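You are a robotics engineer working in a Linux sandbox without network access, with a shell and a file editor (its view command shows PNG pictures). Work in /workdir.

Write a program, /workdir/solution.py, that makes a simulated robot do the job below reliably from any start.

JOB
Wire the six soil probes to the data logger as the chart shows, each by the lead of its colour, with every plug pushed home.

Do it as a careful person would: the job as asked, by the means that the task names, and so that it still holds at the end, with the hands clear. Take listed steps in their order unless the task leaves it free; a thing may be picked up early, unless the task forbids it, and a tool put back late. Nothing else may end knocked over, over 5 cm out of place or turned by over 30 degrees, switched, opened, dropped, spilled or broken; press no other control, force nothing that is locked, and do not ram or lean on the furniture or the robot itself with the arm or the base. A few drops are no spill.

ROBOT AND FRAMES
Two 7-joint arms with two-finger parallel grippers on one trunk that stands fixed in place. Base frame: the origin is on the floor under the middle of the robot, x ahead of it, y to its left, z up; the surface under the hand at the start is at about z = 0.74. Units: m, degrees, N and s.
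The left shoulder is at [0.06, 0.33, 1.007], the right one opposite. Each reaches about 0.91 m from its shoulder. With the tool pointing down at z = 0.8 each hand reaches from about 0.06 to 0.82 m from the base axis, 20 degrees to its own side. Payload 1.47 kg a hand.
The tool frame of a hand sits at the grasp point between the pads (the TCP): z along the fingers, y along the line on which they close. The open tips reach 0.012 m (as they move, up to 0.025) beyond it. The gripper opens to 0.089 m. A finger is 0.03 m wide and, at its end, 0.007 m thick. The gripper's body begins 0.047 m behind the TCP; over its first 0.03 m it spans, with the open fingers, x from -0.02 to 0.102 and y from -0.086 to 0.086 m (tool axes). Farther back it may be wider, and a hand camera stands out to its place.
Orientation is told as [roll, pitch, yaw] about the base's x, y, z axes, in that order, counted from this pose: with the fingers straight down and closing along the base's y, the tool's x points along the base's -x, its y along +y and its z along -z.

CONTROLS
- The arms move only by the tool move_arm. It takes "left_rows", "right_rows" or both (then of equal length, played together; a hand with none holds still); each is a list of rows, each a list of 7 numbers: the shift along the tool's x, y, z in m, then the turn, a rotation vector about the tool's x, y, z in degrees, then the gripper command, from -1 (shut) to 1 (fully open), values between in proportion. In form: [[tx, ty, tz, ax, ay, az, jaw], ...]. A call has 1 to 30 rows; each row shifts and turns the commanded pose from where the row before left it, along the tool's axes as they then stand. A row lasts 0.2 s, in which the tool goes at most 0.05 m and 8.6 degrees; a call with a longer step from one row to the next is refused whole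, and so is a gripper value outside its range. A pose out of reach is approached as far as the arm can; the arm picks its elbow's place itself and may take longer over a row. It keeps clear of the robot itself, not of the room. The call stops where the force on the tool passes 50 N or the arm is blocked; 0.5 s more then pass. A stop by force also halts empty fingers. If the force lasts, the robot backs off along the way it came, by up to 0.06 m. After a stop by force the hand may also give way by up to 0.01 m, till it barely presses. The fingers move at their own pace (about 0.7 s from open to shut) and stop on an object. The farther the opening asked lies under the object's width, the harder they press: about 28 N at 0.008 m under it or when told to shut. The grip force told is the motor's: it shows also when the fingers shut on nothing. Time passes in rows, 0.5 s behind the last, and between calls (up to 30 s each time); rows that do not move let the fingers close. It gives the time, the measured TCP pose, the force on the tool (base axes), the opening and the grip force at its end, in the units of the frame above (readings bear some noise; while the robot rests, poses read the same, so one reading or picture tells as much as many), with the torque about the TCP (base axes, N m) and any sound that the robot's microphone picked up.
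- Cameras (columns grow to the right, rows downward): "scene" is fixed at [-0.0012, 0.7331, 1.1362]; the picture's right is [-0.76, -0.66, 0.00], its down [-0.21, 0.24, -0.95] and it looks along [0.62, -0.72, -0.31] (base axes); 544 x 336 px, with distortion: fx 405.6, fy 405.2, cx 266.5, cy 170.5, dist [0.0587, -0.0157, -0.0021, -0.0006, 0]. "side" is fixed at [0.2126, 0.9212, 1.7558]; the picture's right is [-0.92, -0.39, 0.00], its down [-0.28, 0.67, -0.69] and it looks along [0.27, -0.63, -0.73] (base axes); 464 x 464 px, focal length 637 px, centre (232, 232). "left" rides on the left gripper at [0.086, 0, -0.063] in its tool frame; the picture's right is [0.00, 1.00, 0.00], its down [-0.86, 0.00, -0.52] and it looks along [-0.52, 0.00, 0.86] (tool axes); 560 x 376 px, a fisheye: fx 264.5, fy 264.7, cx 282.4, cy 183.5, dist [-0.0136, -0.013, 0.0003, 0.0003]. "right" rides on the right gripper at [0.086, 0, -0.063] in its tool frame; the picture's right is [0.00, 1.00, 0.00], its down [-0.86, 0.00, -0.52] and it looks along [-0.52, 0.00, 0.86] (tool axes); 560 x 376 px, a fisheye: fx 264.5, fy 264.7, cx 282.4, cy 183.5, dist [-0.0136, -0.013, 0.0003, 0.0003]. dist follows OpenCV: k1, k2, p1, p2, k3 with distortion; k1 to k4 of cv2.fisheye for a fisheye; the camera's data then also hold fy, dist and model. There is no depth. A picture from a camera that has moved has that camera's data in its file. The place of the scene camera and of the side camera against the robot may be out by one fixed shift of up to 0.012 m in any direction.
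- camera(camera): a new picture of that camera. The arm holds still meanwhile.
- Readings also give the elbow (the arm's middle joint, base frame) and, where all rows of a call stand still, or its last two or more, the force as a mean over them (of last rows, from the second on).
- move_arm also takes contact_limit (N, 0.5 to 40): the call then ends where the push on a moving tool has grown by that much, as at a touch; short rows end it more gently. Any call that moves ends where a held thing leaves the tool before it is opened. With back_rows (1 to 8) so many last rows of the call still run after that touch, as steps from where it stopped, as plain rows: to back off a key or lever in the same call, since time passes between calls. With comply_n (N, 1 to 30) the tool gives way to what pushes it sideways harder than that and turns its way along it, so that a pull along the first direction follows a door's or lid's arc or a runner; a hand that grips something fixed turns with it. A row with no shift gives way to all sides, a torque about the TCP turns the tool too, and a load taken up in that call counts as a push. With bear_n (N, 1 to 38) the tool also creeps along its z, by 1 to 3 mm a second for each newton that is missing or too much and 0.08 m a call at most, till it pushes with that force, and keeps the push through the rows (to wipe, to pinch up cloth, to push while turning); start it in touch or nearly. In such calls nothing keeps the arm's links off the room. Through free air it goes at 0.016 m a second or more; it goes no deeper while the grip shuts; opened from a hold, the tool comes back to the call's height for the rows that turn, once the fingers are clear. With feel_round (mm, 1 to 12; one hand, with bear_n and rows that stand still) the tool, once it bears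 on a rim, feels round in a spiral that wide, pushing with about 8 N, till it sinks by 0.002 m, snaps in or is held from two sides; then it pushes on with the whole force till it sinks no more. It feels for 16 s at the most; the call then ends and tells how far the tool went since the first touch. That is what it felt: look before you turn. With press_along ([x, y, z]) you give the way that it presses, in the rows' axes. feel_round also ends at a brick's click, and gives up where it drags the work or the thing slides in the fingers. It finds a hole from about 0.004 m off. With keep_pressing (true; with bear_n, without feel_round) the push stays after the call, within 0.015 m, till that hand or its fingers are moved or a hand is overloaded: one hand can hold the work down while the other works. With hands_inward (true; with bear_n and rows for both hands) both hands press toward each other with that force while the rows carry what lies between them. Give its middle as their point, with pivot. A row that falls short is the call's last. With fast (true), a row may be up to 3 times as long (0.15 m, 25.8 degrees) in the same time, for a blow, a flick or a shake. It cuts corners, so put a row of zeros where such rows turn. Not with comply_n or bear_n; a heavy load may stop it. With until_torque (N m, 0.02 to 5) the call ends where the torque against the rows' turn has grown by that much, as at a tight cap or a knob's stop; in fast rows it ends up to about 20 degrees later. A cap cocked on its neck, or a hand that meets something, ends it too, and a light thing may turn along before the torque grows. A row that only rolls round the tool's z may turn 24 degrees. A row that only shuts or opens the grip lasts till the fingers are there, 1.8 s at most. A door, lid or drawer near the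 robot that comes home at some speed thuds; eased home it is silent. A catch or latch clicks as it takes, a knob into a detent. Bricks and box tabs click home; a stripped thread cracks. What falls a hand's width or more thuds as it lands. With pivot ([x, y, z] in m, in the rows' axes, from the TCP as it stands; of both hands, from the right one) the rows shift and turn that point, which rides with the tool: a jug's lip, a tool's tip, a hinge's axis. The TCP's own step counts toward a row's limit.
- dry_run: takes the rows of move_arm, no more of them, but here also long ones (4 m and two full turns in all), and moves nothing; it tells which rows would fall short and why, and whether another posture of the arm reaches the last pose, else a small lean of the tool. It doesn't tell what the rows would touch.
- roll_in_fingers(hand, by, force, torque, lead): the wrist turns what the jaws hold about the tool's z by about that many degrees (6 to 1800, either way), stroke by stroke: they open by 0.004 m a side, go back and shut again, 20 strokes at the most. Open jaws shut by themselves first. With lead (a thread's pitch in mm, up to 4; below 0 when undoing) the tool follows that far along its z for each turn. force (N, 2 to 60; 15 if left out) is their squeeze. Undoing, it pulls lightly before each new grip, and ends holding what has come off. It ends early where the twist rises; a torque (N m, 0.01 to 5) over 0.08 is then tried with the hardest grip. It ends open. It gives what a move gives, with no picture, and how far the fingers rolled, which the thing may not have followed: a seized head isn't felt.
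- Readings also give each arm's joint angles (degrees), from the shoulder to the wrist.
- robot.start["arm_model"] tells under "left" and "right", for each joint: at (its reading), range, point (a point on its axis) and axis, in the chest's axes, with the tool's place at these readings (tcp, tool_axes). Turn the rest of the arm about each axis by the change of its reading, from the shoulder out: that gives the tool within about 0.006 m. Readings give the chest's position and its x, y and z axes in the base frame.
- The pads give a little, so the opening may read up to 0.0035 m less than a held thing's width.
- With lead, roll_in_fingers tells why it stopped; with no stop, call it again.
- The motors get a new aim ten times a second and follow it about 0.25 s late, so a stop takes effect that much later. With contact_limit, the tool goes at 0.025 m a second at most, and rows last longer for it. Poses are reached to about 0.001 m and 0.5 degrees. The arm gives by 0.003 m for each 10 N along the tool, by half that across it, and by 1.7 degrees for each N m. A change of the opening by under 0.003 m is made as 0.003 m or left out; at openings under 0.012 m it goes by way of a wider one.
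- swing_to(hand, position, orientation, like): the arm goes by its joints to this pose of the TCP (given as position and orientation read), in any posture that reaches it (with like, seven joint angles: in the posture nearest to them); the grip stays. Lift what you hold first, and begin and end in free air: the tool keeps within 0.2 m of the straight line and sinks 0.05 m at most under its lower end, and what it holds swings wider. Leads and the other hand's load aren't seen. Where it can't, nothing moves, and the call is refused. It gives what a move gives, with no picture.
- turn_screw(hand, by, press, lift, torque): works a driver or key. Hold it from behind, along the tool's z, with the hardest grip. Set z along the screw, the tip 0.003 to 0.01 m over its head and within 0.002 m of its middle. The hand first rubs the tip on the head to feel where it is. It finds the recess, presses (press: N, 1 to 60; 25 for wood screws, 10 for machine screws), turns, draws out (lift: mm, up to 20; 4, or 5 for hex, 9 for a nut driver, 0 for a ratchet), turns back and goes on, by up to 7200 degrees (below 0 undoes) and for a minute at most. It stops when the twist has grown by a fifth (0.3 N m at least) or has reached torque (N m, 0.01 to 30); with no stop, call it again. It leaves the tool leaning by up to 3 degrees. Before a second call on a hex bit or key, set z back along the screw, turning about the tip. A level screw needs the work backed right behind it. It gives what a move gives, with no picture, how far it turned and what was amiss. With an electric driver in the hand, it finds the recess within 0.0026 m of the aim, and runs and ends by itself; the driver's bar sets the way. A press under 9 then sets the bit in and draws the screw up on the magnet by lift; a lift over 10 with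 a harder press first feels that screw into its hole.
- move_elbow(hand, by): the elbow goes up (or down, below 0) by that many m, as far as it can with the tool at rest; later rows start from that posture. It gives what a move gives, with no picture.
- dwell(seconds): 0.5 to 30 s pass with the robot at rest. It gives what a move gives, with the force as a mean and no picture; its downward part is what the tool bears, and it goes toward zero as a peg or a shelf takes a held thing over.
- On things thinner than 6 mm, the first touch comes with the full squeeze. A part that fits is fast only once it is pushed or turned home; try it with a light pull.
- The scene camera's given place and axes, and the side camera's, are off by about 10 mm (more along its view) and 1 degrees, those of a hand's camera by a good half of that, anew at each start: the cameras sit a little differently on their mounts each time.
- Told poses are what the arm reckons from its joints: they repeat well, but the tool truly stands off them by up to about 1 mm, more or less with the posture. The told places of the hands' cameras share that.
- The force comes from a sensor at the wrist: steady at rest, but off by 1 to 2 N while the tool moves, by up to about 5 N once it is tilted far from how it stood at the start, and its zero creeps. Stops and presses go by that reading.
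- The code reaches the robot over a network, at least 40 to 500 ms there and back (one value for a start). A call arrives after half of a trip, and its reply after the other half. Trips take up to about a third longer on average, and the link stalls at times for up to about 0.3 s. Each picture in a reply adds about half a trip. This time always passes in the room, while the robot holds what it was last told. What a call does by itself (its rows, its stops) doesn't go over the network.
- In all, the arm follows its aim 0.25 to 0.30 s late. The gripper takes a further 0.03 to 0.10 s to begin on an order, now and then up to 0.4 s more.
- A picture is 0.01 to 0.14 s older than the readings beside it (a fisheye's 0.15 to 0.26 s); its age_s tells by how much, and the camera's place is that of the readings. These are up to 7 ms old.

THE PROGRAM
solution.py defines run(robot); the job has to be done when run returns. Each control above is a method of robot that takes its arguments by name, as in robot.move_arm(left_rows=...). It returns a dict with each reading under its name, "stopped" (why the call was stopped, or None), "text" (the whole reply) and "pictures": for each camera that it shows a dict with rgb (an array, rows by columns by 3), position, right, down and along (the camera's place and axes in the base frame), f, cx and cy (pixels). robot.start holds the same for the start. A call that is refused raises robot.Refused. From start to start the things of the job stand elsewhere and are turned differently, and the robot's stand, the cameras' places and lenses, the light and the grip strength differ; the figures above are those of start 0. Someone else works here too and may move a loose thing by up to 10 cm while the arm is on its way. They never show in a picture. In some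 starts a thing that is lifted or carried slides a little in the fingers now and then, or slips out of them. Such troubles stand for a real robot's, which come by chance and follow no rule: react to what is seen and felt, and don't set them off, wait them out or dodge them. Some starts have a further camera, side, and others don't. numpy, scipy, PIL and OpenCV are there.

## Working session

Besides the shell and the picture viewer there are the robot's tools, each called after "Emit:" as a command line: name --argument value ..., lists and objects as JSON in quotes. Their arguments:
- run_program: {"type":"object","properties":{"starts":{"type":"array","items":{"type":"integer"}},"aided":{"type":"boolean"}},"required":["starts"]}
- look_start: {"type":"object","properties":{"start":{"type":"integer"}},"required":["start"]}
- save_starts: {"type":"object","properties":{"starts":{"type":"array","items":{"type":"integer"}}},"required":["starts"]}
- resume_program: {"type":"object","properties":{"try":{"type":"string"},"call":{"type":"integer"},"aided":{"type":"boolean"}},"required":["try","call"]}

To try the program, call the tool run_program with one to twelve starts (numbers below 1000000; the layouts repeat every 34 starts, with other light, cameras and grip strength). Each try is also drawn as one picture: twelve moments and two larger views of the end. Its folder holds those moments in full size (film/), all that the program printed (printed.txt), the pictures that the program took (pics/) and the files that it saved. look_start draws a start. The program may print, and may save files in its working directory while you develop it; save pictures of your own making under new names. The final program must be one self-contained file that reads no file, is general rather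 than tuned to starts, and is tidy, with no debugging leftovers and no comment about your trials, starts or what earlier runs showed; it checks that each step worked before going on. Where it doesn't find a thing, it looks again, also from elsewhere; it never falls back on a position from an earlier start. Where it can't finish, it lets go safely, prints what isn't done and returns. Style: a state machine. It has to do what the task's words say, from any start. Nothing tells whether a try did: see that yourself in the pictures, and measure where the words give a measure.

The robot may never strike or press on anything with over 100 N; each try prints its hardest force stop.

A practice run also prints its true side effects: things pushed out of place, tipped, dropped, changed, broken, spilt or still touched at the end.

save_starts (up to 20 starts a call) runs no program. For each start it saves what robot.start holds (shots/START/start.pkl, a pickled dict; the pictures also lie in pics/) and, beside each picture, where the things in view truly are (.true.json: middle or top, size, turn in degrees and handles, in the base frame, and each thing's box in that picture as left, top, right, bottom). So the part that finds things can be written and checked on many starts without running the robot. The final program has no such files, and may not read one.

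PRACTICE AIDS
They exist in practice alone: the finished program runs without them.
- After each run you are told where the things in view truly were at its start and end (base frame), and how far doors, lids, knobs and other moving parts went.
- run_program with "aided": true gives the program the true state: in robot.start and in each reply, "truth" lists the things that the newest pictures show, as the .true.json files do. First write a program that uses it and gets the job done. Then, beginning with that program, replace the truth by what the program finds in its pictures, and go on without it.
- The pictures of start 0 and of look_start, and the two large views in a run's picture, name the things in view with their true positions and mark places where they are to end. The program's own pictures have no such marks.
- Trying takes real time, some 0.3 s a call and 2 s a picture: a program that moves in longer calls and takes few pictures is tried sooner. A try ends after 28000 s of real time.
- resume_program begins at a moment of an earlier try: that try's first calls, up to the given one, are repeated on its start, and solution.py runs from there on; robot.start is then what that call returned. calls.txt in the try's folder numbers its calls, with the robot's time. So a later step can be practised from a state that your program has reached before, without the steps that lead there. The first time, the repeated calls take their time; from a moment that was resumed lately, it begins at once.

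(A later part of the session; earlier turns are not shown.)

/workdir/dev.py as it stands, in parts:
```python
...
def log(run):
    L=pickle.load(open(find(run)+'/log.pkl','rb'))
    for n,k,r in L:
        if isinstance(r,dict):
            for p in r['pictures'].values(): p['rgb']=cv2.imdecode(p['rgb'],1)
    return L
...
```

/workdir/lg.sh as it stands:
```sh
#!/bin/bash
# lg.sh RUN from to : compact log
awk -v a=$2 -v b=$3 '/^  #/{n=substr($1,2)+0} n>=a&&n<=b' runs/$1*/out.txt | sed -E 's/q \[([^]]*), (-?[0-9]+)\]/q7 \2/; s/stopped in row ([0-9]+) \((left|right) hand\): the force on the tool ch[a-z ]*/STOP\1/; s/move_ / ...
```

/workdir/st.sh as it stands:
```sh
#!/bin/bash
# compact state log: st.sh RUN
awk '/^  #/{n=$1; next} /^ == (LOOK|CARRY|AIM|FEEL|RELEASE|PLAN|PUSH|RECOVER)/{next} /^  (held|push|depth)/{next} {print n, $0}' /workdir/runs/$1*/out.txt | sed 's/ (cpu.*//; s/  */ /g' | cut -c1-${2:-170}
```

```bash
cd /workdir && ./st.sh 055_start29; echo; ./st.sh 055_start36 | head -14
```

```text
 == SURVEY 
#40 == GRIP purple [0.547 0.0579 0.7461] yaw 87 sc 0.95 cr 0.14 > 2.2 right sw -25 grip (0, -25, 9) roll 0 spot [0.4879 0.1181 0.7462] 87
#48 GRIP: the fingers don't hold the purple plug alone
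#57 == GRIP yellow [0.4732 0.3161 0.7462] yaw -95 sc 0.98 cr 0.02 > 1.0 left sw -60 grip (7, 0, 9) roll 0
#80 == GRIP white [0.4559 0.04 0.7462] yaw 93 sc 0.97 cr 0.00 > 2.1 left sw 10 grip (7, 0, 9) roll 0
#104 == GRIP purple [0.5091 0.0593 0.7461] yaw 87 sc 0.96 cr 0.01 > 2.2 right sw -60 grip (12, 0, 9) roll 0
#126 == GRIP purple [0.55 0.0525 0.7461] yaw 81 sc 0.94 cr 0.22 > 1.4 right sw -60 grip (0, -25, 9) roll 0 spot [0.4879 0.0461 0.7462] 81
#134 GRIP: the fingers don't hold the purple plug alone
#134 == PUT_DOWN 
#135 PUT_DOWN: the right arm was stopped on its way
#142 == GRIP green [0.4697 0.179 0.7462] yaw -68 sc 0.97 cr 0.00 > 0.2 left sw -60 grip (7, 0, 9) roll 0
#166 == GRIP green [0.4332 0.1626 0.7462] yaw -62 sc 1.00 cr 0.00 > 1.3 right sw -25 grip (7, 0, 9) roll 0
#188 PUSH: the green plug doesn't go home
#189 == PUT_DOWN 
#190 PUT_DOWN: the right arm was stopped on its way
#198 == GRIP purple [0.5532 0.0514 0.7461] yaw 79 sc 0.97 cr 0.24 > 1.4 right sw -25 grip (0, -25, 9) roll 0 spot [0.4879 0.0461 0.7462] 79
#206 GRIP: the fingers don't hold the purple plug alone
#216 == GRIP red [0.3709 0.1732 0.7462] yaw -125 sc 0.98 cr 0.01 > 1.1 left sw -60 grip (7, 0, 9) roll 0
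#232 PUSH: the red plug doesn't go home
#233 == PUT_DOWN 
#239 == GRIP red [0.4919 0.181 0.7462] yaw -25 sc 0.97 cr 0.25 > 1.1 left sw -60 grip (7, 0, 9) roll 0
#257 PUSH: the red plug doesn't go home
#258 == PUT_DOWN 
#265 == GRIP red [0.4641 0.2349 0.7462] yaw -4 sc 0.99 cr 0.01 > 1.1 left sw -60 grip (7, 0, 9) roll 0
#281 PUSH: the red plug doesn't go home
#282 == PUT_DOWN 
#288 == GRIP red [0.513 0.2127 0.7462] yaw -23 sc 0.97 cr 0.05 > 1.1 left sw -60 grip (7, 0, 9) roll 0
#305 PUSH: the red plug doesn't go home
#306 == PUT_DOWN 
#307 PUT_DOWN: the left arm was stopped on its way
#315 == GRIP yellow [0.4925 0.2636 0.7463] yaw -59 sc 1.00 cr 0.15 > 0.1 left sw -60 grip (7, 0, 9) roll 0
#326 AIM: the sockets of a planter are not in sight
#326 == PUT_DOWN 
#332 == GRIP yellow [0.4924 0.3833 0.7463] yaw 23 sc 1.00 cr 0.09 > 0.1 left sw -60 grip (7, 0, 9) roll 0
#359 == GRIP purple [0.5529 0.0483 0.7461] yaw 77 sc 0.93 cr 0.25 > 1.4 left sw -60 grip (0, -25, 9) roll 0 spot [0.4879 0.0461 0.7462] 77
#366 GRIP: the fingers don't get down beside the purple plug
#368 PLAN: no hand can get at a green plug
#369 PLAN: no hand can get at a green plug
#370 PLAN: no hand can get at a green plug
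#371 PLAN: no hand can get at a green plug
#378 == GRIP blue [0.3371 0.0634 0.7461] yaw 105 sc 0.98 cr 0.05 > 2.0 left sw 10 grip (7, 0, 9) roll 0
#400 == GRIP blue [0.3749 0.0615 0.7461] yaw 102 sc 0.95 cr 0.00 > 1.2 left sw 10 grip (12, 0, 9) roll 0
#418 PUSH: the blue plug doesn't go home
#419 == PUT_DOWN 
#425 == GRIP blue [0.3746 0.0601 0.7461] yaw 108 sc 0.97 cr 0.00 > 1.2 left sw 10 grip (7, 0, 9) roll 7
#444 PUSH: the blue plug doesn't go home
#445 == PUT_DOWN 
#446 PUT_DOWN: the left arm was stopped on its way
#446 == FINISH 
#449 Not done: the red lead is not plugged into its planter.
#449 Not done: the red lead is not plugged into its logger.
#449 Not done: the green lead is not plugged into its logger.
#449 Not done: the blue lead is not plugged into its logger.
#449 Not done: the purple lead is not plugged into its logger.
#449 Not done: the white lead is not plugged into its logger.

 == SURVEY 
#40 == GRIP purple [ 0.5665 -0.0558 0.7462] yaw 85 sc 0.96 cr 0.04 > 2.2 right sw -25 grip (0, -20, 9) roll 0 spot [0.5272 0.0186 0.7463] 85
#49 == PUT_DOWN 
#56 == GRIP purple [0.5276 0.0192 0.7461] yaw 87 sc 0.97 cr 0.00 > 2.2 right sw -60 grip (7, 0, 9) roll 0
#82 == GRIP white [ 0.4825 -0.1369 0.7461] yaw 83 sc 0.95 cr 0.00 > 2.1 right sw -60 grip (7, 0, 9) roll 0
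#93 AIM: the sockets of a planter are not in sight
#93 == PUT_DOWN 
#99 == GRIP white [ 0.578 -0.1962 0.7462] yaw 12 sc 0.98 cr 0.00 > 2.1 right sw -60 grip (7, 0, 9) roll 0
#110 AIM: the sockets of a planter are not in sight
#110 == PUT_DOWN 
#116 == GRIP white [ 0.576 -0.2445 0.7461] yaw -0 sc 0.97 cr 0.00 > 2.1 right sw -60 grip (7, 0, 9) roll 0
#127 AIM: the sockets of a planter are not in sight
#127 == PUT_DOWN 
#133 == GRIP white [ 0.5759 -0.1944 0.7461] yaw 10 sc 0.97 cr 0.00 > 2.1 right sw -60 grip (7, 0, 9) roll 0
```

```bash
cd /workdir && ./st.sh 055_start0; cat > pw.py <<'EOF'
import sys,re
from dev import *
run=sys.argv[1]; a,b=int(sys.argv[2]),int(sys.argv[3]); L=log(run); F0=None
for i in range(a,b+1):
    n,k,r=L[i]
    if n!='move_arm': continue
    h='left' if 'left_rows' in k else 'right'
    P=np.array(r[h+'_position']);F=np.array(r[h+'_contact_force']);M=np.array(r[h+'_wrist_torque'])
    if F0 is None: P0,F0,M0=P,F,M
    f=F-F0; m=M-M0+np.cross([-0.030,0,0.018],f)
    print(i,np.round((P-P0)*1000,1),r[h+'_orientation'],np.round(f,1),np.round(m,2),r[h+'_finger_gap'],np.round(r[h+'_joint angles']).astype(int),' '.join(l[:70] for l in r['text'].split('\n') if not l.startswith(('left_', 'right_', 'chest', 'time_s'))))
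EOF
```

```text
 == SURVEY 
#40 == GRIP purple [0.643 0.0394 0.7467] yaw 71 sc 0.93 cr 0.01 > 2.2 right sw -60 grip (7, -7, 9) roll 0
#65 == GRIP yellow [0.5671 0.2751 0.7468] yaw -105 sc 0.97 cr 0.02 > 0.1 left sw -60 grip (7, 0, 9) roll 0
#88 == GRIP purple [0.6019 0.037 0.7467] yaw 78 sc 0.93 cr 0.00 > 1.4 left sw 10 grip (7, 0, 9) roll 0
#111 == GRIP yellow [0.5293 0.2804 0.7469] yaw -95 sc 0.98 cr 0.05 > 1.0 left sw -60 grip (7, 0, 9) roll 0
#134 == GRIP white [ 0.5331 -0.005 0.7467] yaw 86 sc 1.01 cr 0.00 > 1.5 left sw -60 grip (0, 0, 9) roll 0 spot [0.5125 0.0622 0.7468] 86
#140 GRIP: the fingers don't get down beside the white plug
#145 == GRIP white [ 0.5155 -0.0128 0.7468] yaw 98 sc 1.02 cr 0.00 > 1.5 left sw -60 grip (0, 0, 23) roll 0 spot [ 0.4885 -0.0578 0.7468] 98
#151 GRIP: the fingers don't get down beside the white plug
#155 == GRIP red [0.4326 0.2017 0.7468] yaw -76 sc 0.98 cr 0.00 > 0.0 left sw -60 grip (7, 0, 9) roll 0
#179 == GRIP green [0.5632 0.1299 0.7468] yaw -68 sc 0.99 cr 0.03 > 0.2 left sw -60 grip (7, 0, 9) roll -7
#190 AIM: the sockets of a planter are not in sight
#190 == PUT_DOWN 
#197 == GRIP green [0.5902 0.1933 0.7468] yaw -12 sc 0.97 cr 0.01 > 0.2 left sw 10 grip (12, 0, 9) roll 0
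#221 == GRIP green [0.5228 0.1268 0.7468] yaw -71 sc 0.98 cr 0.00 > 1.3 right sw -25 grip (12, 0, 9) roll 0
#243 PUSH: the green plug doesn't go home
#244 == PUT_DOWN 
#245 PUT_DOWN: the right arm was stopped on its way
#256 == GRIP green [0.6571 0.0688 0.7468] yaw 1 sc 0.99 cr 0.05 > 1.3 left sw 10 grip (7, 0, 9) roll 0
#280 == GRIP white [ 0.5339 -0.0049 0.7468] yaw 87 sc 1.02 cr 0.00 > 1.5 left sw -60 grip (0, 0, 9) roll 0 spot [0.5365 0.0622 0.7468] 87
#286 GRIP: the fingers don't get down beside the white plug
#291 == GRIP blue [0.4619 0.0564 0.7467] yaw 82 sc 0.98 cr 0.01 > 1.2 left sw 10 grip (7, 0, 9) roll 0
#314 == GRIP white [ 0.5333 -0.0054 0.7469] yaw 87 sc 1.04 cr 0.06 > 1.5 left sw 10 grip (0, 0, 9) roll 0 spot [0.5365 0.0622 0.7468] 87
#320 GRIP: the fingers don't get down beside the white plug
#324 == GRIP blue [0.398 0.1106 0.7467] yaw 81 sc 0.93 cr 0.12 > 2.0 left sw 10 grip (12, 0, 9) roll 0
#346 PUSH: the blue plug doesn't go home
#347 == PUT_DOWN 
#357 == GRIP blue [0.6105 0.0382 0.7467] yaw -26 sc 0.97 cr 0.00 > 2.0 right sw -25 grip (7, 0, 9) roll -7
#381 == GRIP white [ 0.5157 -0.0121 0.7468] yaw 98 sc 1.01 cr 0.00 > 1.5 right sw -25 grip (0, 0, 9) roll 0 spot [ 0.4885 -0.0338 0.7468] 98
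#387 GRIP: the fingers don't get down beside the white plug
#393 == GRIP red [0.4347 0.2247 0.7468] yaw -105 sc 0.81 cr 0.22 > 1.1 left sw -60 grip (7, 0, 9) roll 0
#399 GRIP: the fingers don't get down beside the red plug
#403 == GRIP red [0.4354 0.2243 0.7468] yaw -104 sc 0.82 cr 0.27 > 1.1 left sw -60 grip (7, 0, 9) roll 0
#409 GRIP: the fingers don't get down beside the red plug
#413 == GRIP white [ 0.5151 -0.0128 0.7468] yaw 98 sc 1.02 cr 0.00 > 1.5 left sw -60 grip (0, 0, 23) roll 0 spot [ 0.4885 -0.0578 0.7468] 98
#419 GRIP: the fingers don't get down beside the white plug
#424 == GRIP white [ 0.5154 -0.0127 0.7468] yaw 98 sc 1.02 cr 0.00 > 1.5 left sw -60 grip (0, 0, 23) roll 0 spot [ 0.4885 -0.0578 0.7468] 98
#430 GRIP: the fingers don't get down beside the white plug
#434 == GRIP red [0.4361 0.224 0.7468] yaw -103 sc 0.82 cr 0.19 > 1.1 left sw -60 grip (7, 0, 9) roll 0
#440 GRIP: the fingers don't get down beside the red plug
#444 == GRIP white [ 0.5152 -0.0129 0.7468] yaw 98 sc 1.02 cr 0.00 > 1.5 left sw -60 grip (0, 0, 23) roll 0 spot [ 0.4885 -0.0578 0.7468] 98
#450 GRIP: the fingers don't get down beside the white plug
#454 == GRIP white [ 0.5155 -0.013 0.7468] yaw 98 sc 1.02 cr 0.00 > 1.5 left sw -60 grip (0, 0, 23) roll 0 spot [ 0.4885 -0.0578 0.7468] 98
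#460 GRIP: the fingers don't get down beside the white plug
#464 == GRIP red [0.436 0.2238 0.7468] yaw -103 sc 0.82 cr 0.24 > 1.1 left sw -60 grip (7, 0, 9) roll 0
#470 GRIP: the fingers don't get down beside the red plug
#474 == GRIP red [0.4362 0.2239 0.7468] yaw -103 sc 0.82 cr 0.25 > 1.1 left sw -60 grip (7, 0, 9) roll 0
#480 GRIP: the fingers don't get down beside the red plug
#484 == GRIP white [ 0.5152 -0.0127 0.7468] yaw 98 sc 1.02 cr 0.01 > 1.5 left sw -60 grip (0, 0, 23) roll 0 spot [ 0.4885 -0.0578 0.7468] 98
#490 GRIP: the fingers don't get down beside the white plug
#494 == GRIP red [0.4363 0.2236 0.7468] yaw -103 sc 0.83 cr 0.21 > 1.1 left sw -60 grip (7, 0, 9) roll 0
#500 GRIP: the fingers don't get down beside the red plug
#500 == FINISH 
#503 Not done: the white lead is not plugged into its planter.
#503 Not done: the red lead is not plugged into its logger.
#503 Not done: the white lead is not plugged into its logger.
```

```bash
cd /workdir && python pw.py 055_start0 233 245; echo; python pw.py 055_start0 336 348; echo; python pw.py 055_start29 178 190; echo; python pw.py 055_start0 169 174
```

```text
233 [0. 0. 0.] [-0.3, -12.0, -1.3] [0. 0. 0.] [0. 0. 0.] 0.0127 [  56   58  -33   65   25   54 -153] right joints allow a turn about the tool's z of: [340.0, -40.0]
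234 [14.4 -0.5 -3.6] [-2.4, -11.0, -0.1] [-0.1  0.5 -0.9] [0.03 0.04 0.02] 0.0127 [  52   63  -31   55   22   60 -152] right joints allow a turn about the tool's z of: [340.0, -30.0] the right tool went since the first touch: [0.0053, -0.0007, -0.003] stopped in row 3 (right hand): it sank and bears again, or is held fro
235 [14.5  2.4 -3.7] [-11.0, -10.4, 1.4] [-9.9 -3.3  2.2] [ 0.05 -0.   -0.05] 0.0127 [  47   75  -31   30   16   76 -146] right hand out of reach, approached as far as the arm can: row 6 (row  right joints allow a turn about the tool's z of: [320.0, -30.0]
236 [14.5  2.4 -3.7] [-11.0, -10.3, 1.4] [-10.9  -3.6   2.3] [ 0.03  0.02 -0.05] 0.0127 [  46   76  -31   28   16   77 -146] right hand out of reach, approached as far as the arm can: row 1 (row  right joints allow a turn about the tool's z of: [320.0, -30.0]
237 [14.5  2.4 -3.7] [-11.0, -10.3, 1.4] [-10.8  -3.7   2.1] [ 0.06  0.01 -0.05] 0.0127 [  46   76  -31   28   16   77 -146] right hand out of reach, approached as far as the arm can: row 1 (row  right joints allow a turn about the tool's z of: [320.0, -30.0]
238 [14.5  2.4 -3.7] [-11.0, -10.3, 1.4] [-10.7  -3.5   2.1] [ 0.04  0.01 -0.06] 0.0127 [  46   76  -31   28   16   77 -146] right hand out of reach, approached as far as the arm can: row 1 (row  right joints allow a turn about the tool's z of: [320.0, -30.0]
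239 [14.5  2.4 -3.7] [-11.0, -10.3, 1.4] [-10.9  -3.5   2.2] [ 0.03 -0.01 -0.04] 0.0127 [  46   76  -31   28   16   77 -146] right hand out of reach, approached as far as the arm can: row 1 (row  right joints allow a turn about the tool's z of: [320.0, -30.0]
240 [15.2  2.5 -4. ] [-10.8, -10.3, 1.0] [-12.7  -3.7   3.7] [ 0.02  0.01 -0.05] 0.0127 [  45   77  -30   26   15   78 -145] right hand out of reach, approached as far as the arm can: row 4 (row  right joints allow a turn about the tool's z of: [320.0, -30.0]
241 [15.9  2.4 -4.4] [-10.7, -10.3, 1.5] [-11.2  -2.2   3. ] [ 0.02  0.02 -0.07] 0.0127 [  46   76  -29   28   14   77 -145] right hand out of reach, approached as far as the arm can: row 5 (row  right joints allow a turn about the tool's z of: [320.0, -30.0]
242 [16.3  2.4 -4.8] [-10.6, -10.4, 1.3] [-9.8 -0.2  2. ] [ 0.04  0.09 -0.16] 0.0127 [  46   75  -29   29   13   76 -145] right hand out of reach, approached as far as the arm can: row 4 (row  right joints allow a turn about the tool's z of: [320.0, -30.0]
243 [17.   1.9 -4.5] [-10.3, -10.1, 1.4] [-14.1  -1.9   3.2] [ 0.04  0.03 -0.07] 0.0127 [  44   77  -27   26   12   77 -145] right hand out of reach, approached as far as the arm can: row 5 (row  right joints allow a turn about the tool's z of: [310.0, -30.0]
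244 [15.3  2.2 -4.8] [-10.5, -10.3, 1.3] [-5.2 -1.4  1.2] [ 0.02 -0.01 -0.02] 0.0127 [  46   74  -28   31   12   75 -145] right joints allow a turn about the tool's z of: [320.0, -30.0] stopped in row 1 (right hand): the force on the tool changed by as muc
245 [15.2  1.9 -4.4] [-10.4, -10.4, 1.4] [-4.8 -1.2  0.4] [ 0.04 -0.03 -0.  ] 0.0127 [  46   73  -27   34   12   74 -145] right joints allow a turn about the tool's z of: [320.0, -30.0] stopped in row 1 (right hand): the force on the tool changed by as muc

336 [0. 0. 0.] [-0.3, -11.9, -9.2] [0. 0. 0.] [0. 0. 0.] 0.0127 [  21   56   28   67  -35   54 -135] left joints allow a turn about the tool's z of: [40.0, -340.0]
337 [13.4 -3.4  1.5] [-0.8, -9.5, -8.2] [-1.4  1.1  0.1] [ 0.   -0.   -0.03] 0.0127 [  22   61   28   56  -33   60 -138] left joints allow a turn about the tool's z of: [40.0, -340.0] the left tool went since the first touch: [0.0058, -0.0016, 0.0011] stopped in row 3 (left hand): it sank and bears again, or is held from
338 [13.4 -7.7  0.6] [10.9, -9.0, -10.3] [-9.8  4.7  2.1] [ 0.03  0.01 -0.01] 0.0127 [  35   74   22   28  -36   79 -141] left hand out of reach, approached as far as the arm can: row 2 (row 2 left joints allow a turn about the tool's z of: [30.0, -320.0]
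339 [13.5 -7.8  0.6] [10.9, -9.0, -10.2] [-8.4  3.9  1.3] [ 0.05  0.01 -0.01] 0.0127 [  35   75   22   28  -36   79 -142] left hand out of reach, approached as far as the arm can: row 1 (row 1 left joints allow a turn about the tool's z of: [30.0, -320.0]
340 [13.5 -7.8  0.6] [10.9, -9.0, -10.2] [-8.6  4.   1. ] [ 0.04 -0.03 -0.02] 0.0127 [  35   75   22   28  -36   79 -142] left hand out of reach, approached as far as the arm can: row 1 (row 1 left joints allow a turn about the tool's z of: [30.0, -320.0]
341 [13.6 -7.8  0.6] [10.9, -9.0, -10.2] [-8.6  4.   1.3] [ 0.04 -0.02 -0.02] 0.0127 [  35   75   22   28  -36   79 -142] left hand out of reach, approached as far as the arm can: row 1 (row 1 left joints allow a turn about the tool's z of: [30.0, -320.0]
342 [13.6 -7.8  0.6] [10.9, -9.0, -10.2] [-8.2  4.1  1.1] [ 0.02  0.03 -0.01] 0.0127 [  35   75   22   28  -36   79 -142] left hand out of reach, approached as far as the arm can: row 1 (row 1 left joints allow a turn about the tool's z of: [30.0, -320.0]
343 [13.6 -7.8  0.6] [10.9, -9.0, -10.2] [-8.5  3.9  1.5] [ 0.03 -0.01 -0.02] 0.0127 [  35   75   22   28  -36   79 -142] left hand out of reach, approached as far as the arm can: row 1 (row 1 left joints allow a turn about the tool's z of: [30.0, -320.0]
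344 [13.6 -7.8  0.6] [10.9, -9.0, -10.2] [-8.4  4.   1.3] [ 0.02 -0.   -0.03] 0.0127 [  35   75   22   28  -36   79 -142] left hand out of reach, approached as far as the arm can: row 1 (row 1 left joints allow a turn about the tool's z of: [30.0, -320.0]
345 [13.6 -7.8  0.6] [10.9, -9.0, -10.2] [-8.4  4.   1.3] [ 0.04 -0.   -0.02] 0.0127 [  35   75   22   28  -36   79 -142] left hand out of reach, approached as far as the arm can: row 1 (row 1 left joints allow a turn about the tool's z of: [30.0, -320.0]
346 [13.6 -7.8  0.5] [10.9, -9.0, -10.2] [-8.4  4.2  1.2] [ 0.   -0.01 -0.03] 0.0127 [  35   75   22   28  -36   79 -142] left hand out of reach, approached as far as the arm can: row 1 (row 1 left joints allow a turn about the tool's z of: [30.0, -320.0]
347 [-13.7  -3.5   0.5] [11.0, -9.2, -10.3] [ 0.3  0.2 -0.1] [-0.02  0.05 -0.05] 0.0127 [  30   61   23   53  -37   70 -134] left joints allow a turn about the tool's z of: [40.0, -330.0]
348 [-44.3 133.9 -24.6] [0.0, -12.4, -8.7] [ 0.   0.  -0.1] [ 0.01 -0.01  0.  ] 0.0127 [   5   37   27  104  -36   34 -134] left joints allow a turn about the tool's z of: [50.0, -360.0]

178 [0. 0. 0.] [0.1, -6.9, -1.3] [0. 0. 0.] [0. 0. 0.] 0.0128 [  69   49  -32   80   24   53 -146] right joints allow a turn about the tool's z of: [340.0, -60.0]
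179 [13.3 -0.9 -0.7] [1.0, -6.5, -0.7] [-2.  -1.1 -0.6] [-0.01  0.06 -0.01] 0.0128 [  65   50  -30   78   23   53 -147] right joints allow a turn about the tool's z of: [340.0, -60.0] the right tool went since the first touch: [0.0054, -0.0008, -0.0011] stopped in row 3 (right hand): it sank and bears again, or is held fro
180 [14.4 -0.6 -0.9] [1.0, -6.2, -1.1] [-9.1 -4.   2.1] [0.01 0.04 0.  ] 0.0128 [  63   50  -27   77   21   53 -145] right joints allow a turn about the tool's z of: [340.0, -60.0]
181 [14.7 -0.8 -1. ] [0.9, -6.1, -0.7] [-9.2 -3.2  2.1] [-0.01  0.12  0.04] 0.0128 [  62   50  -25   77   19   53 -145] right joints allow a turn about the tool's z of: [340.0, -60.0]
182 [15.1 -0.5 -1. ] [0.8, -6.0, -0.6] [-11.4  -3.1   2.5] [-0.02  0.08  0.02] 0.0128 [  60   49  -23   77   17   53 -144] right joints allow a turn about the tool's z of: [340.0, -60.0]
183 [15.4 -0.6 -1.1] [0.9, -6.0, -0.6] [-10.4  -1.7   2.9] [-0.03  0.1   0.  ] 0.0128 [  59   49  -21   77   15   52 -143] right joints allow a turn about the tool's z of: [340.0, -60.0]
184 [15.6 -0.7 -1.2] [1.2, -6.0, -0.6] [-10.3  -0.7   2.6] [0.01 0.1  0.04] 0.0128 [  57   48  -19   77   13   52 -142] right joints allow a turn about the tool's z of: [340.0, -60.0]
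185 [15.6 -1.  -1.1] [1.2, -6.0, -0.4] [-11.1  -1.9   4.2] [0.01 0.11 0.02] 0.0128 [  56   48  -17   77   11   52 -141] right joints allow a turn about the tool's z of: [340.0, -60.0]
186 [15.8 -1.  -1.2] [1.1, -6.1, -0.6] [-9.8 -0.6  3.4] [0.02 0.21 0.04] 0.0128 [  55   48  -15   77   10   51 -140] right joints allow a turn about the tool's z of: [340.0, -60.0]
187 [16.7 -1.1 -1.3] [1.2, -6.0, -0.6] [-11.7  -1.3   4.6] [-0.01  0.33  0.04] 0.0128 [  53   48  -13   77    8   51 -139] right joints allow a turn about the tool's z of: [340.0, -60.0]
188 [17.8 -0.9 -1.4] [0.9, -6.0, -0.4] [-12.4  -0.6   5.4] [ 0.02  0.3  -0.03] 0.0128 [  52   48  -11   77    6   52 -138] right joints allow a turn about the tool's z of: [340.0, -60.0]
189 [17.5 -1.  -1.1] [1.2, -6.4, -0.8] [ 0.4  0.  -0.8] [ 0.    0.12 -0.04] 0.0128 [  52   47  -11   78    6   51 -138] right joints allow a turn about the tool's z of: [340.0, -60.0] stopped in row 1 (right hand): the force on the tool changed by as muc
190 [17.3 -0.9 -1.3] [0.9, -6.9, -0.7] [-0.1  0.  -0.3] [0.01 0.14 0.02] 0.0128 [  52   47  -12   78    5   50 -138] right joints allow a turn about the tool's z of: [340.0, -60.0] stopped in row 1 (right hand): the force on the tool changed by as muc

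169 [0. 0. 0.] [-1.5, -3.8, 21.3] [0. 0. 0.] [0. 0. 0.] 0.0127 [ 49  79 -88 102  83  83 149] left joints allow a turn about the tool's z of: [360.0, -20.0]
170 [0.6 0.  0.1] [-1.2, -3.8, 21.5] [-1.2  0.3 -0.9] [-0.05 -0.11 -0.02] 0.0127 [ 49  77 -86 101  81  81 150] left joints allow a turn about the tool's z of: [330.0, -20.0]
171 [ 0.9  0.5 -0.1] [-1.6, -3.9, 21.2] [-1.7 -1.   0.5] [ 0.01 -0.09  0.  ] 0.0127 [ 48  75 -85 102  79  79 149] left joints allow a turn about the tool's z of: [360.0, -20.0]
172 [ 2.7  1.  -0.5] [-1.7, -4.0, 21.4] [-0.2 -0.4  0.5] [-0.01 -0.05 -0.02] 0.0127 [ 48  73 -83 101  78  78 150] left joints allow a turn about the tool's z of: [360.0, -20.0]
173 [ 4.7  2.2 -0.8] [-1.6, -3.9, 21.3] [-2.8 -1.9  1.2] [ 0.07 -0.12  0.02] 0.0127 [ 47  71 -81 101  76  76 150] left joints allow a turn about the tool's z of: [360.0, -20.0] heard: snap
174 [ 4.7  2.2 -0.7] [-1.6, -4.0, 21.2] [ 7.   2.5 -2.1] [-0.02 -0.09 -0.08] 0.0216 [ 47  71 -81 101  76  76 150] left joints allow a turn about the tool's z of: [360.0, -20.0]
```

```bash
cd /workdir && cat show.py dev.py; ./lg.sh 055_start0 390 401 150; ./lg.sh 055_start29 38 50 150
```

```text
import sys
from dev import *
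run=sys.argv[1]; ns=[int(a) for a in sys.argv[2].split(',')]; crop=eval(sys.argv[3]) if len(sys.argv)>3 else None; sc=float(sys.argv[4]) if len(sys.argv)>4 else 1
V={v.n:v for v in views(run)}
ims=[V[n].rgb if not crop else V[n].rgb[crop[1]:crop[3],crop[0]:crop[2]] for n in ns]
ims=[label(cv2.resize(i[::-1,::-1],None,fx=sc,fy=sc,interpolation=cv2.INTER_CUBIC),n) for i,n in zip(ims,ns)]
save(ims,max(1,min(len(ims),1200//ims[0].shape[1])))
import pickle, numpy as np, cv2, json, glob, time
from sol import *
np.set_printoptions(precision=4,suppress=True,linewidth=200)
def find(run): return run if run.startswith('runs/') else sorted(glob.glob(f'/workdir/runs/{run}'))[-1]
def log(run):
    L=pickle.load(open(find(run)+'/log.pkl','rb'))
    for n,k,r in L:
        if isinstance(r,dict):
            for p in r['pictures'].values(): p['rgb']=cv2.imdecode(p['rgb'],1)
    return L
def views(run):
    out=[]; last=None
    for i,(n,k,r) in enumerate(log(run)):
        if n=='camera' and k['camera'] in HANDS:
            h=k['camera']; v=View(r['pictures'][h],h,np.zeros(6)); v.n=i; v.last=last; out.append(v)
        elif isinstance(r,dict) and 'left_position' in r: last=r
    return out
def save(ims,cols,f='v/a.png',scale=1):
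    ims=[np.clip(i,0,255).astype(np.uint8) for i in ims]; ims=[np.dstack([i]*3) if i.ndim==2 else i for i in ims]
    h=max(i.shape[0] for i in ims); w=max(i.shape[1] for i in ims); M=np.zeros((-(-len(ims)//cols)*(h+2),cols*(w+2),3),np.uint8)
    for k,i in enumerate(ims):
        r,c=divmod(k,cols); M[r*(h+2):r*(h+2)+i.shape[0],c*(w+2):c*(w+2)+i.shape[1]]=i
    cv2.imwrite('/workdir/'+f,cv2.resize(M[:,:,::-1],None,fx=scale,fy=scale,interpolation=cv2.INTER_CUBIC if scale>=1 else cv2.INTER_AREA))
def label(im,t):
    im=np.ascontiguousarray(np.clip(im,0,255).astype(np.uint8)); im=np.dstack([im]*3) if im.ndim==2 else im
    cv2.putText(im,str(t),(2,11),0,0.4,(0,255,255),1); return im
  #390 r 9 [0.3304 -0.3055 0.971] [0.0 0.2 50.5] q7 94 F [0.2 0.3 -0.4] gap 0.0216 t 1027.2 
  #391 swing l 0 [0.4802 0.0801 0.9803] [0.0 0.2 -126.5] q7 50 F [-0.9 -0.3 0.6] gap 0.0216 t 1031.9 
  #392 l 8 [0.4366 0.2325 0.9304] [0.0 -7.1 -100.3] q7 51 F [-1.0 -0.5 0.5] gap 0.0216 t 1034.5 
  #393 camera left
 == GRIP red [0.4347 0.2247 0.7468] yaw -105 sc 0.81 cr 0.22 > 1.1 left sw -60 grip (7 0 9) roll 0 (cpu 103)
  #394 l 3 [0.4372 0.2366 0.8661] [-0.2 -7.1 -104.5] q7 44 F [-1.3 -0.5 0.2] gap 0.0216 t 1037.8 
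  #395 l 4 [0.4377 0.2361 0.8067] [0.0 -7.0 -104.5] q7 40 F [-1.2 -0.4 0.5] gap 0.0216 t 1041.5 
  #396 camera left
  #397 l 1 [0.4379 0.2359 0.7846] [-0.1 -7.0 -105.1] q7 38 F [-1.3 -0.5 0.5] gap 0.0216 t 1043.9 
  #398 l 7 [0.4383 0.2354 0.7775] [0.0 -7.0 -105.0] q7 37 F [-1.0 0.0 2.4] gap 0.0216 t 1046.2 >> STOP7
  #399 l 1 [0.4378 0.2349 0.7776] [-0.1 -7.0 -105.1] q7 37 F [-0.8 0.1 2.1] gap 0.0216 t 1047.3 
GRIP: the fingers don't get down beside the red plug
 == RECOVER  (cpu 103)
  #400 l 4 [0.4366 0.2353 0.9292] [0.0 -7.0 -105.0] q7 47 F [-1.0 -0.5 0.3] gap 0.0216 t 1049.1 
  #401 camera left
 == PLAN [0.6743 0.3752 0.7854 20.4] [0.6993 0.0983 0.7853 -1.1] [0.6745 -0.1703 0.7848 -9.3] (cpu 104)
 == LOOK red [0.4345 0.2212 0.7468] yaw -100 sc 0.72 cr 0.22 > 1.1 left sw -60 grip (7 0 9) roll 0 (cpu 104)
  #38 r 9 [0.5352 0.0475 0.9296] [-24.9 0.2 89.8] q7 118 F [-0.1 0.1 -0.4] gap 0.0887 t 88.6 
  #39 r 1 [0.5352 0.0474 0.9297] [-24.9 0.2 89.8] q7 118 F [-0.1 0.0 -0.5] gap 0.0216 t 90.1 
  #40 camera right
 == GRIP purple [0.547  0.0579 0.7461] yaw 87 sc 0.95 cr 0.14 > 2.2 right sw -25 grip (0 -25 9) roll 0 spot [0.4879 0.1181 0.7462] 87 (cpu 23)
  #41 r 3 [0.5361 0.0499 0.8693] [-25.0 -0.3 87.2] q7 120 F [-0.1 0.1 -0.5] gap 0.0216 t 93.2 
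  #42 r 4 [0.536 0.049 0.8095] [-25.0 -0.3 87.2] q7 118 F [-0.4 0.0 -0.1] gap 0.0216 t 96.8 
  #43 camera right
  #44 r 1 [0.5362 0.0496 0.7871] [-25.1 0.0 85.7] q7 120 F [-0.1 -0.4 -0.5] gap 0.0216 t 98.8 
  #45 r 6 [0.5364 0.0505 0.775] [-25.0 -0.1 85.7] q7 119 F [-0.1 0.0 -0.4] gap 0.0216 t 100.7 
  #46 r 12 [0.536 0.0501 0.7695] [-25.0 0.0 85.7] q7 119 F [-0.3 0.1 0.1] gap 0.0216 t 103.7 >> STOP12
  #47 r 1 [0.536 0.0501 0.7695] [-25.0 0.0 85.7] q7 119 F [-0.5 -0.1 0.0] gap 0.0216 t 104.6 
  #48 r 1 [0.5361 0.0509 0.7732] [-25.1 0.0 85.7] q7 119 F [-0.6 -0.3 0.9] gap 0.0 t 106.4 >> stopped in row 1 (right hand): the held thing left the t
GRIP: the fingers don't hold the purple plug alone
 == RECOVER  (cpu 23)
  #49 r 1 [0.5363 0.0508 0.7732] [-25.1 0.0 85.7] q7 119 F [-0.6 -0.3 0.0] gap 0.022 t 107.6 
  #50 r 4 [0.536 0.0505 0.9301] [-25.1 -0.1 85.8] q7 123 F [-0.2 0.2 0.0] gap 0.022 t 109.1 
```

```bash
cd /workdir && wc -l src/*.py && cat build.sh st.sh lg.sh
```

```text
   70 src/dev_wrap.py
  108 src/p1_geometry.py
  204 src/p2_sockets.py
  170 src/p3_plugs.py
   78 src/p4_chart.py
  232 src/p5_arm.py
  234 src/p6_plan.py
  312 src/p7_job.py
 1408 total
#!/bin/bash
cd /workdir
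cat src/p[1-9]*.py > sol.py
if [ "$1" = final ]; then cp sol.py solution.py
elif [ "$1" = resume ]; then (cat sol.py; echo "RESUME = ('$2', $3, ${4:-9999})"; cat src/dev_wrap.py) > solution.py
elif [ -n "$1" ]; then cat sol.py $1 src/dev_wrap.py > solution.py
else cat sol.py src/dev_wrap.py > solution.py; fi
python -m py_compile solution.py
#!/bin/bash
# compact state log: st.sh RUN
awk '/^  #/{n=$1; next} /^ == (LOOK|CARRY|AIM|FEEL|RELEASE|PLAN|PUSH|RECOVER)/{next} /^  (held|push|depth)/{next} {print n, $0}' /workdir/runs/$1*/out.txt | sed 's/ (cpu.*//; s/  */ /g' | cut -c1-${2:-170}
#!/bin/bash
# lg.sh RUN from to : compact log
awk -v a=$2 -v b=$3 '/^  #/{n=substr($1,2)+0} n>=a&&n<=b' runs/$1*/out.txt | sed -E 's/q \[([^]]*), (-?[0-9]+)\]/q7 \2/; s/stopped in row ([0-9]+) \((left|right) hand\): the force on the tool ch[a-z ]*/STOP\1/; s/move_ //; s/, / /g' | cut -c1-${4:-170}
```

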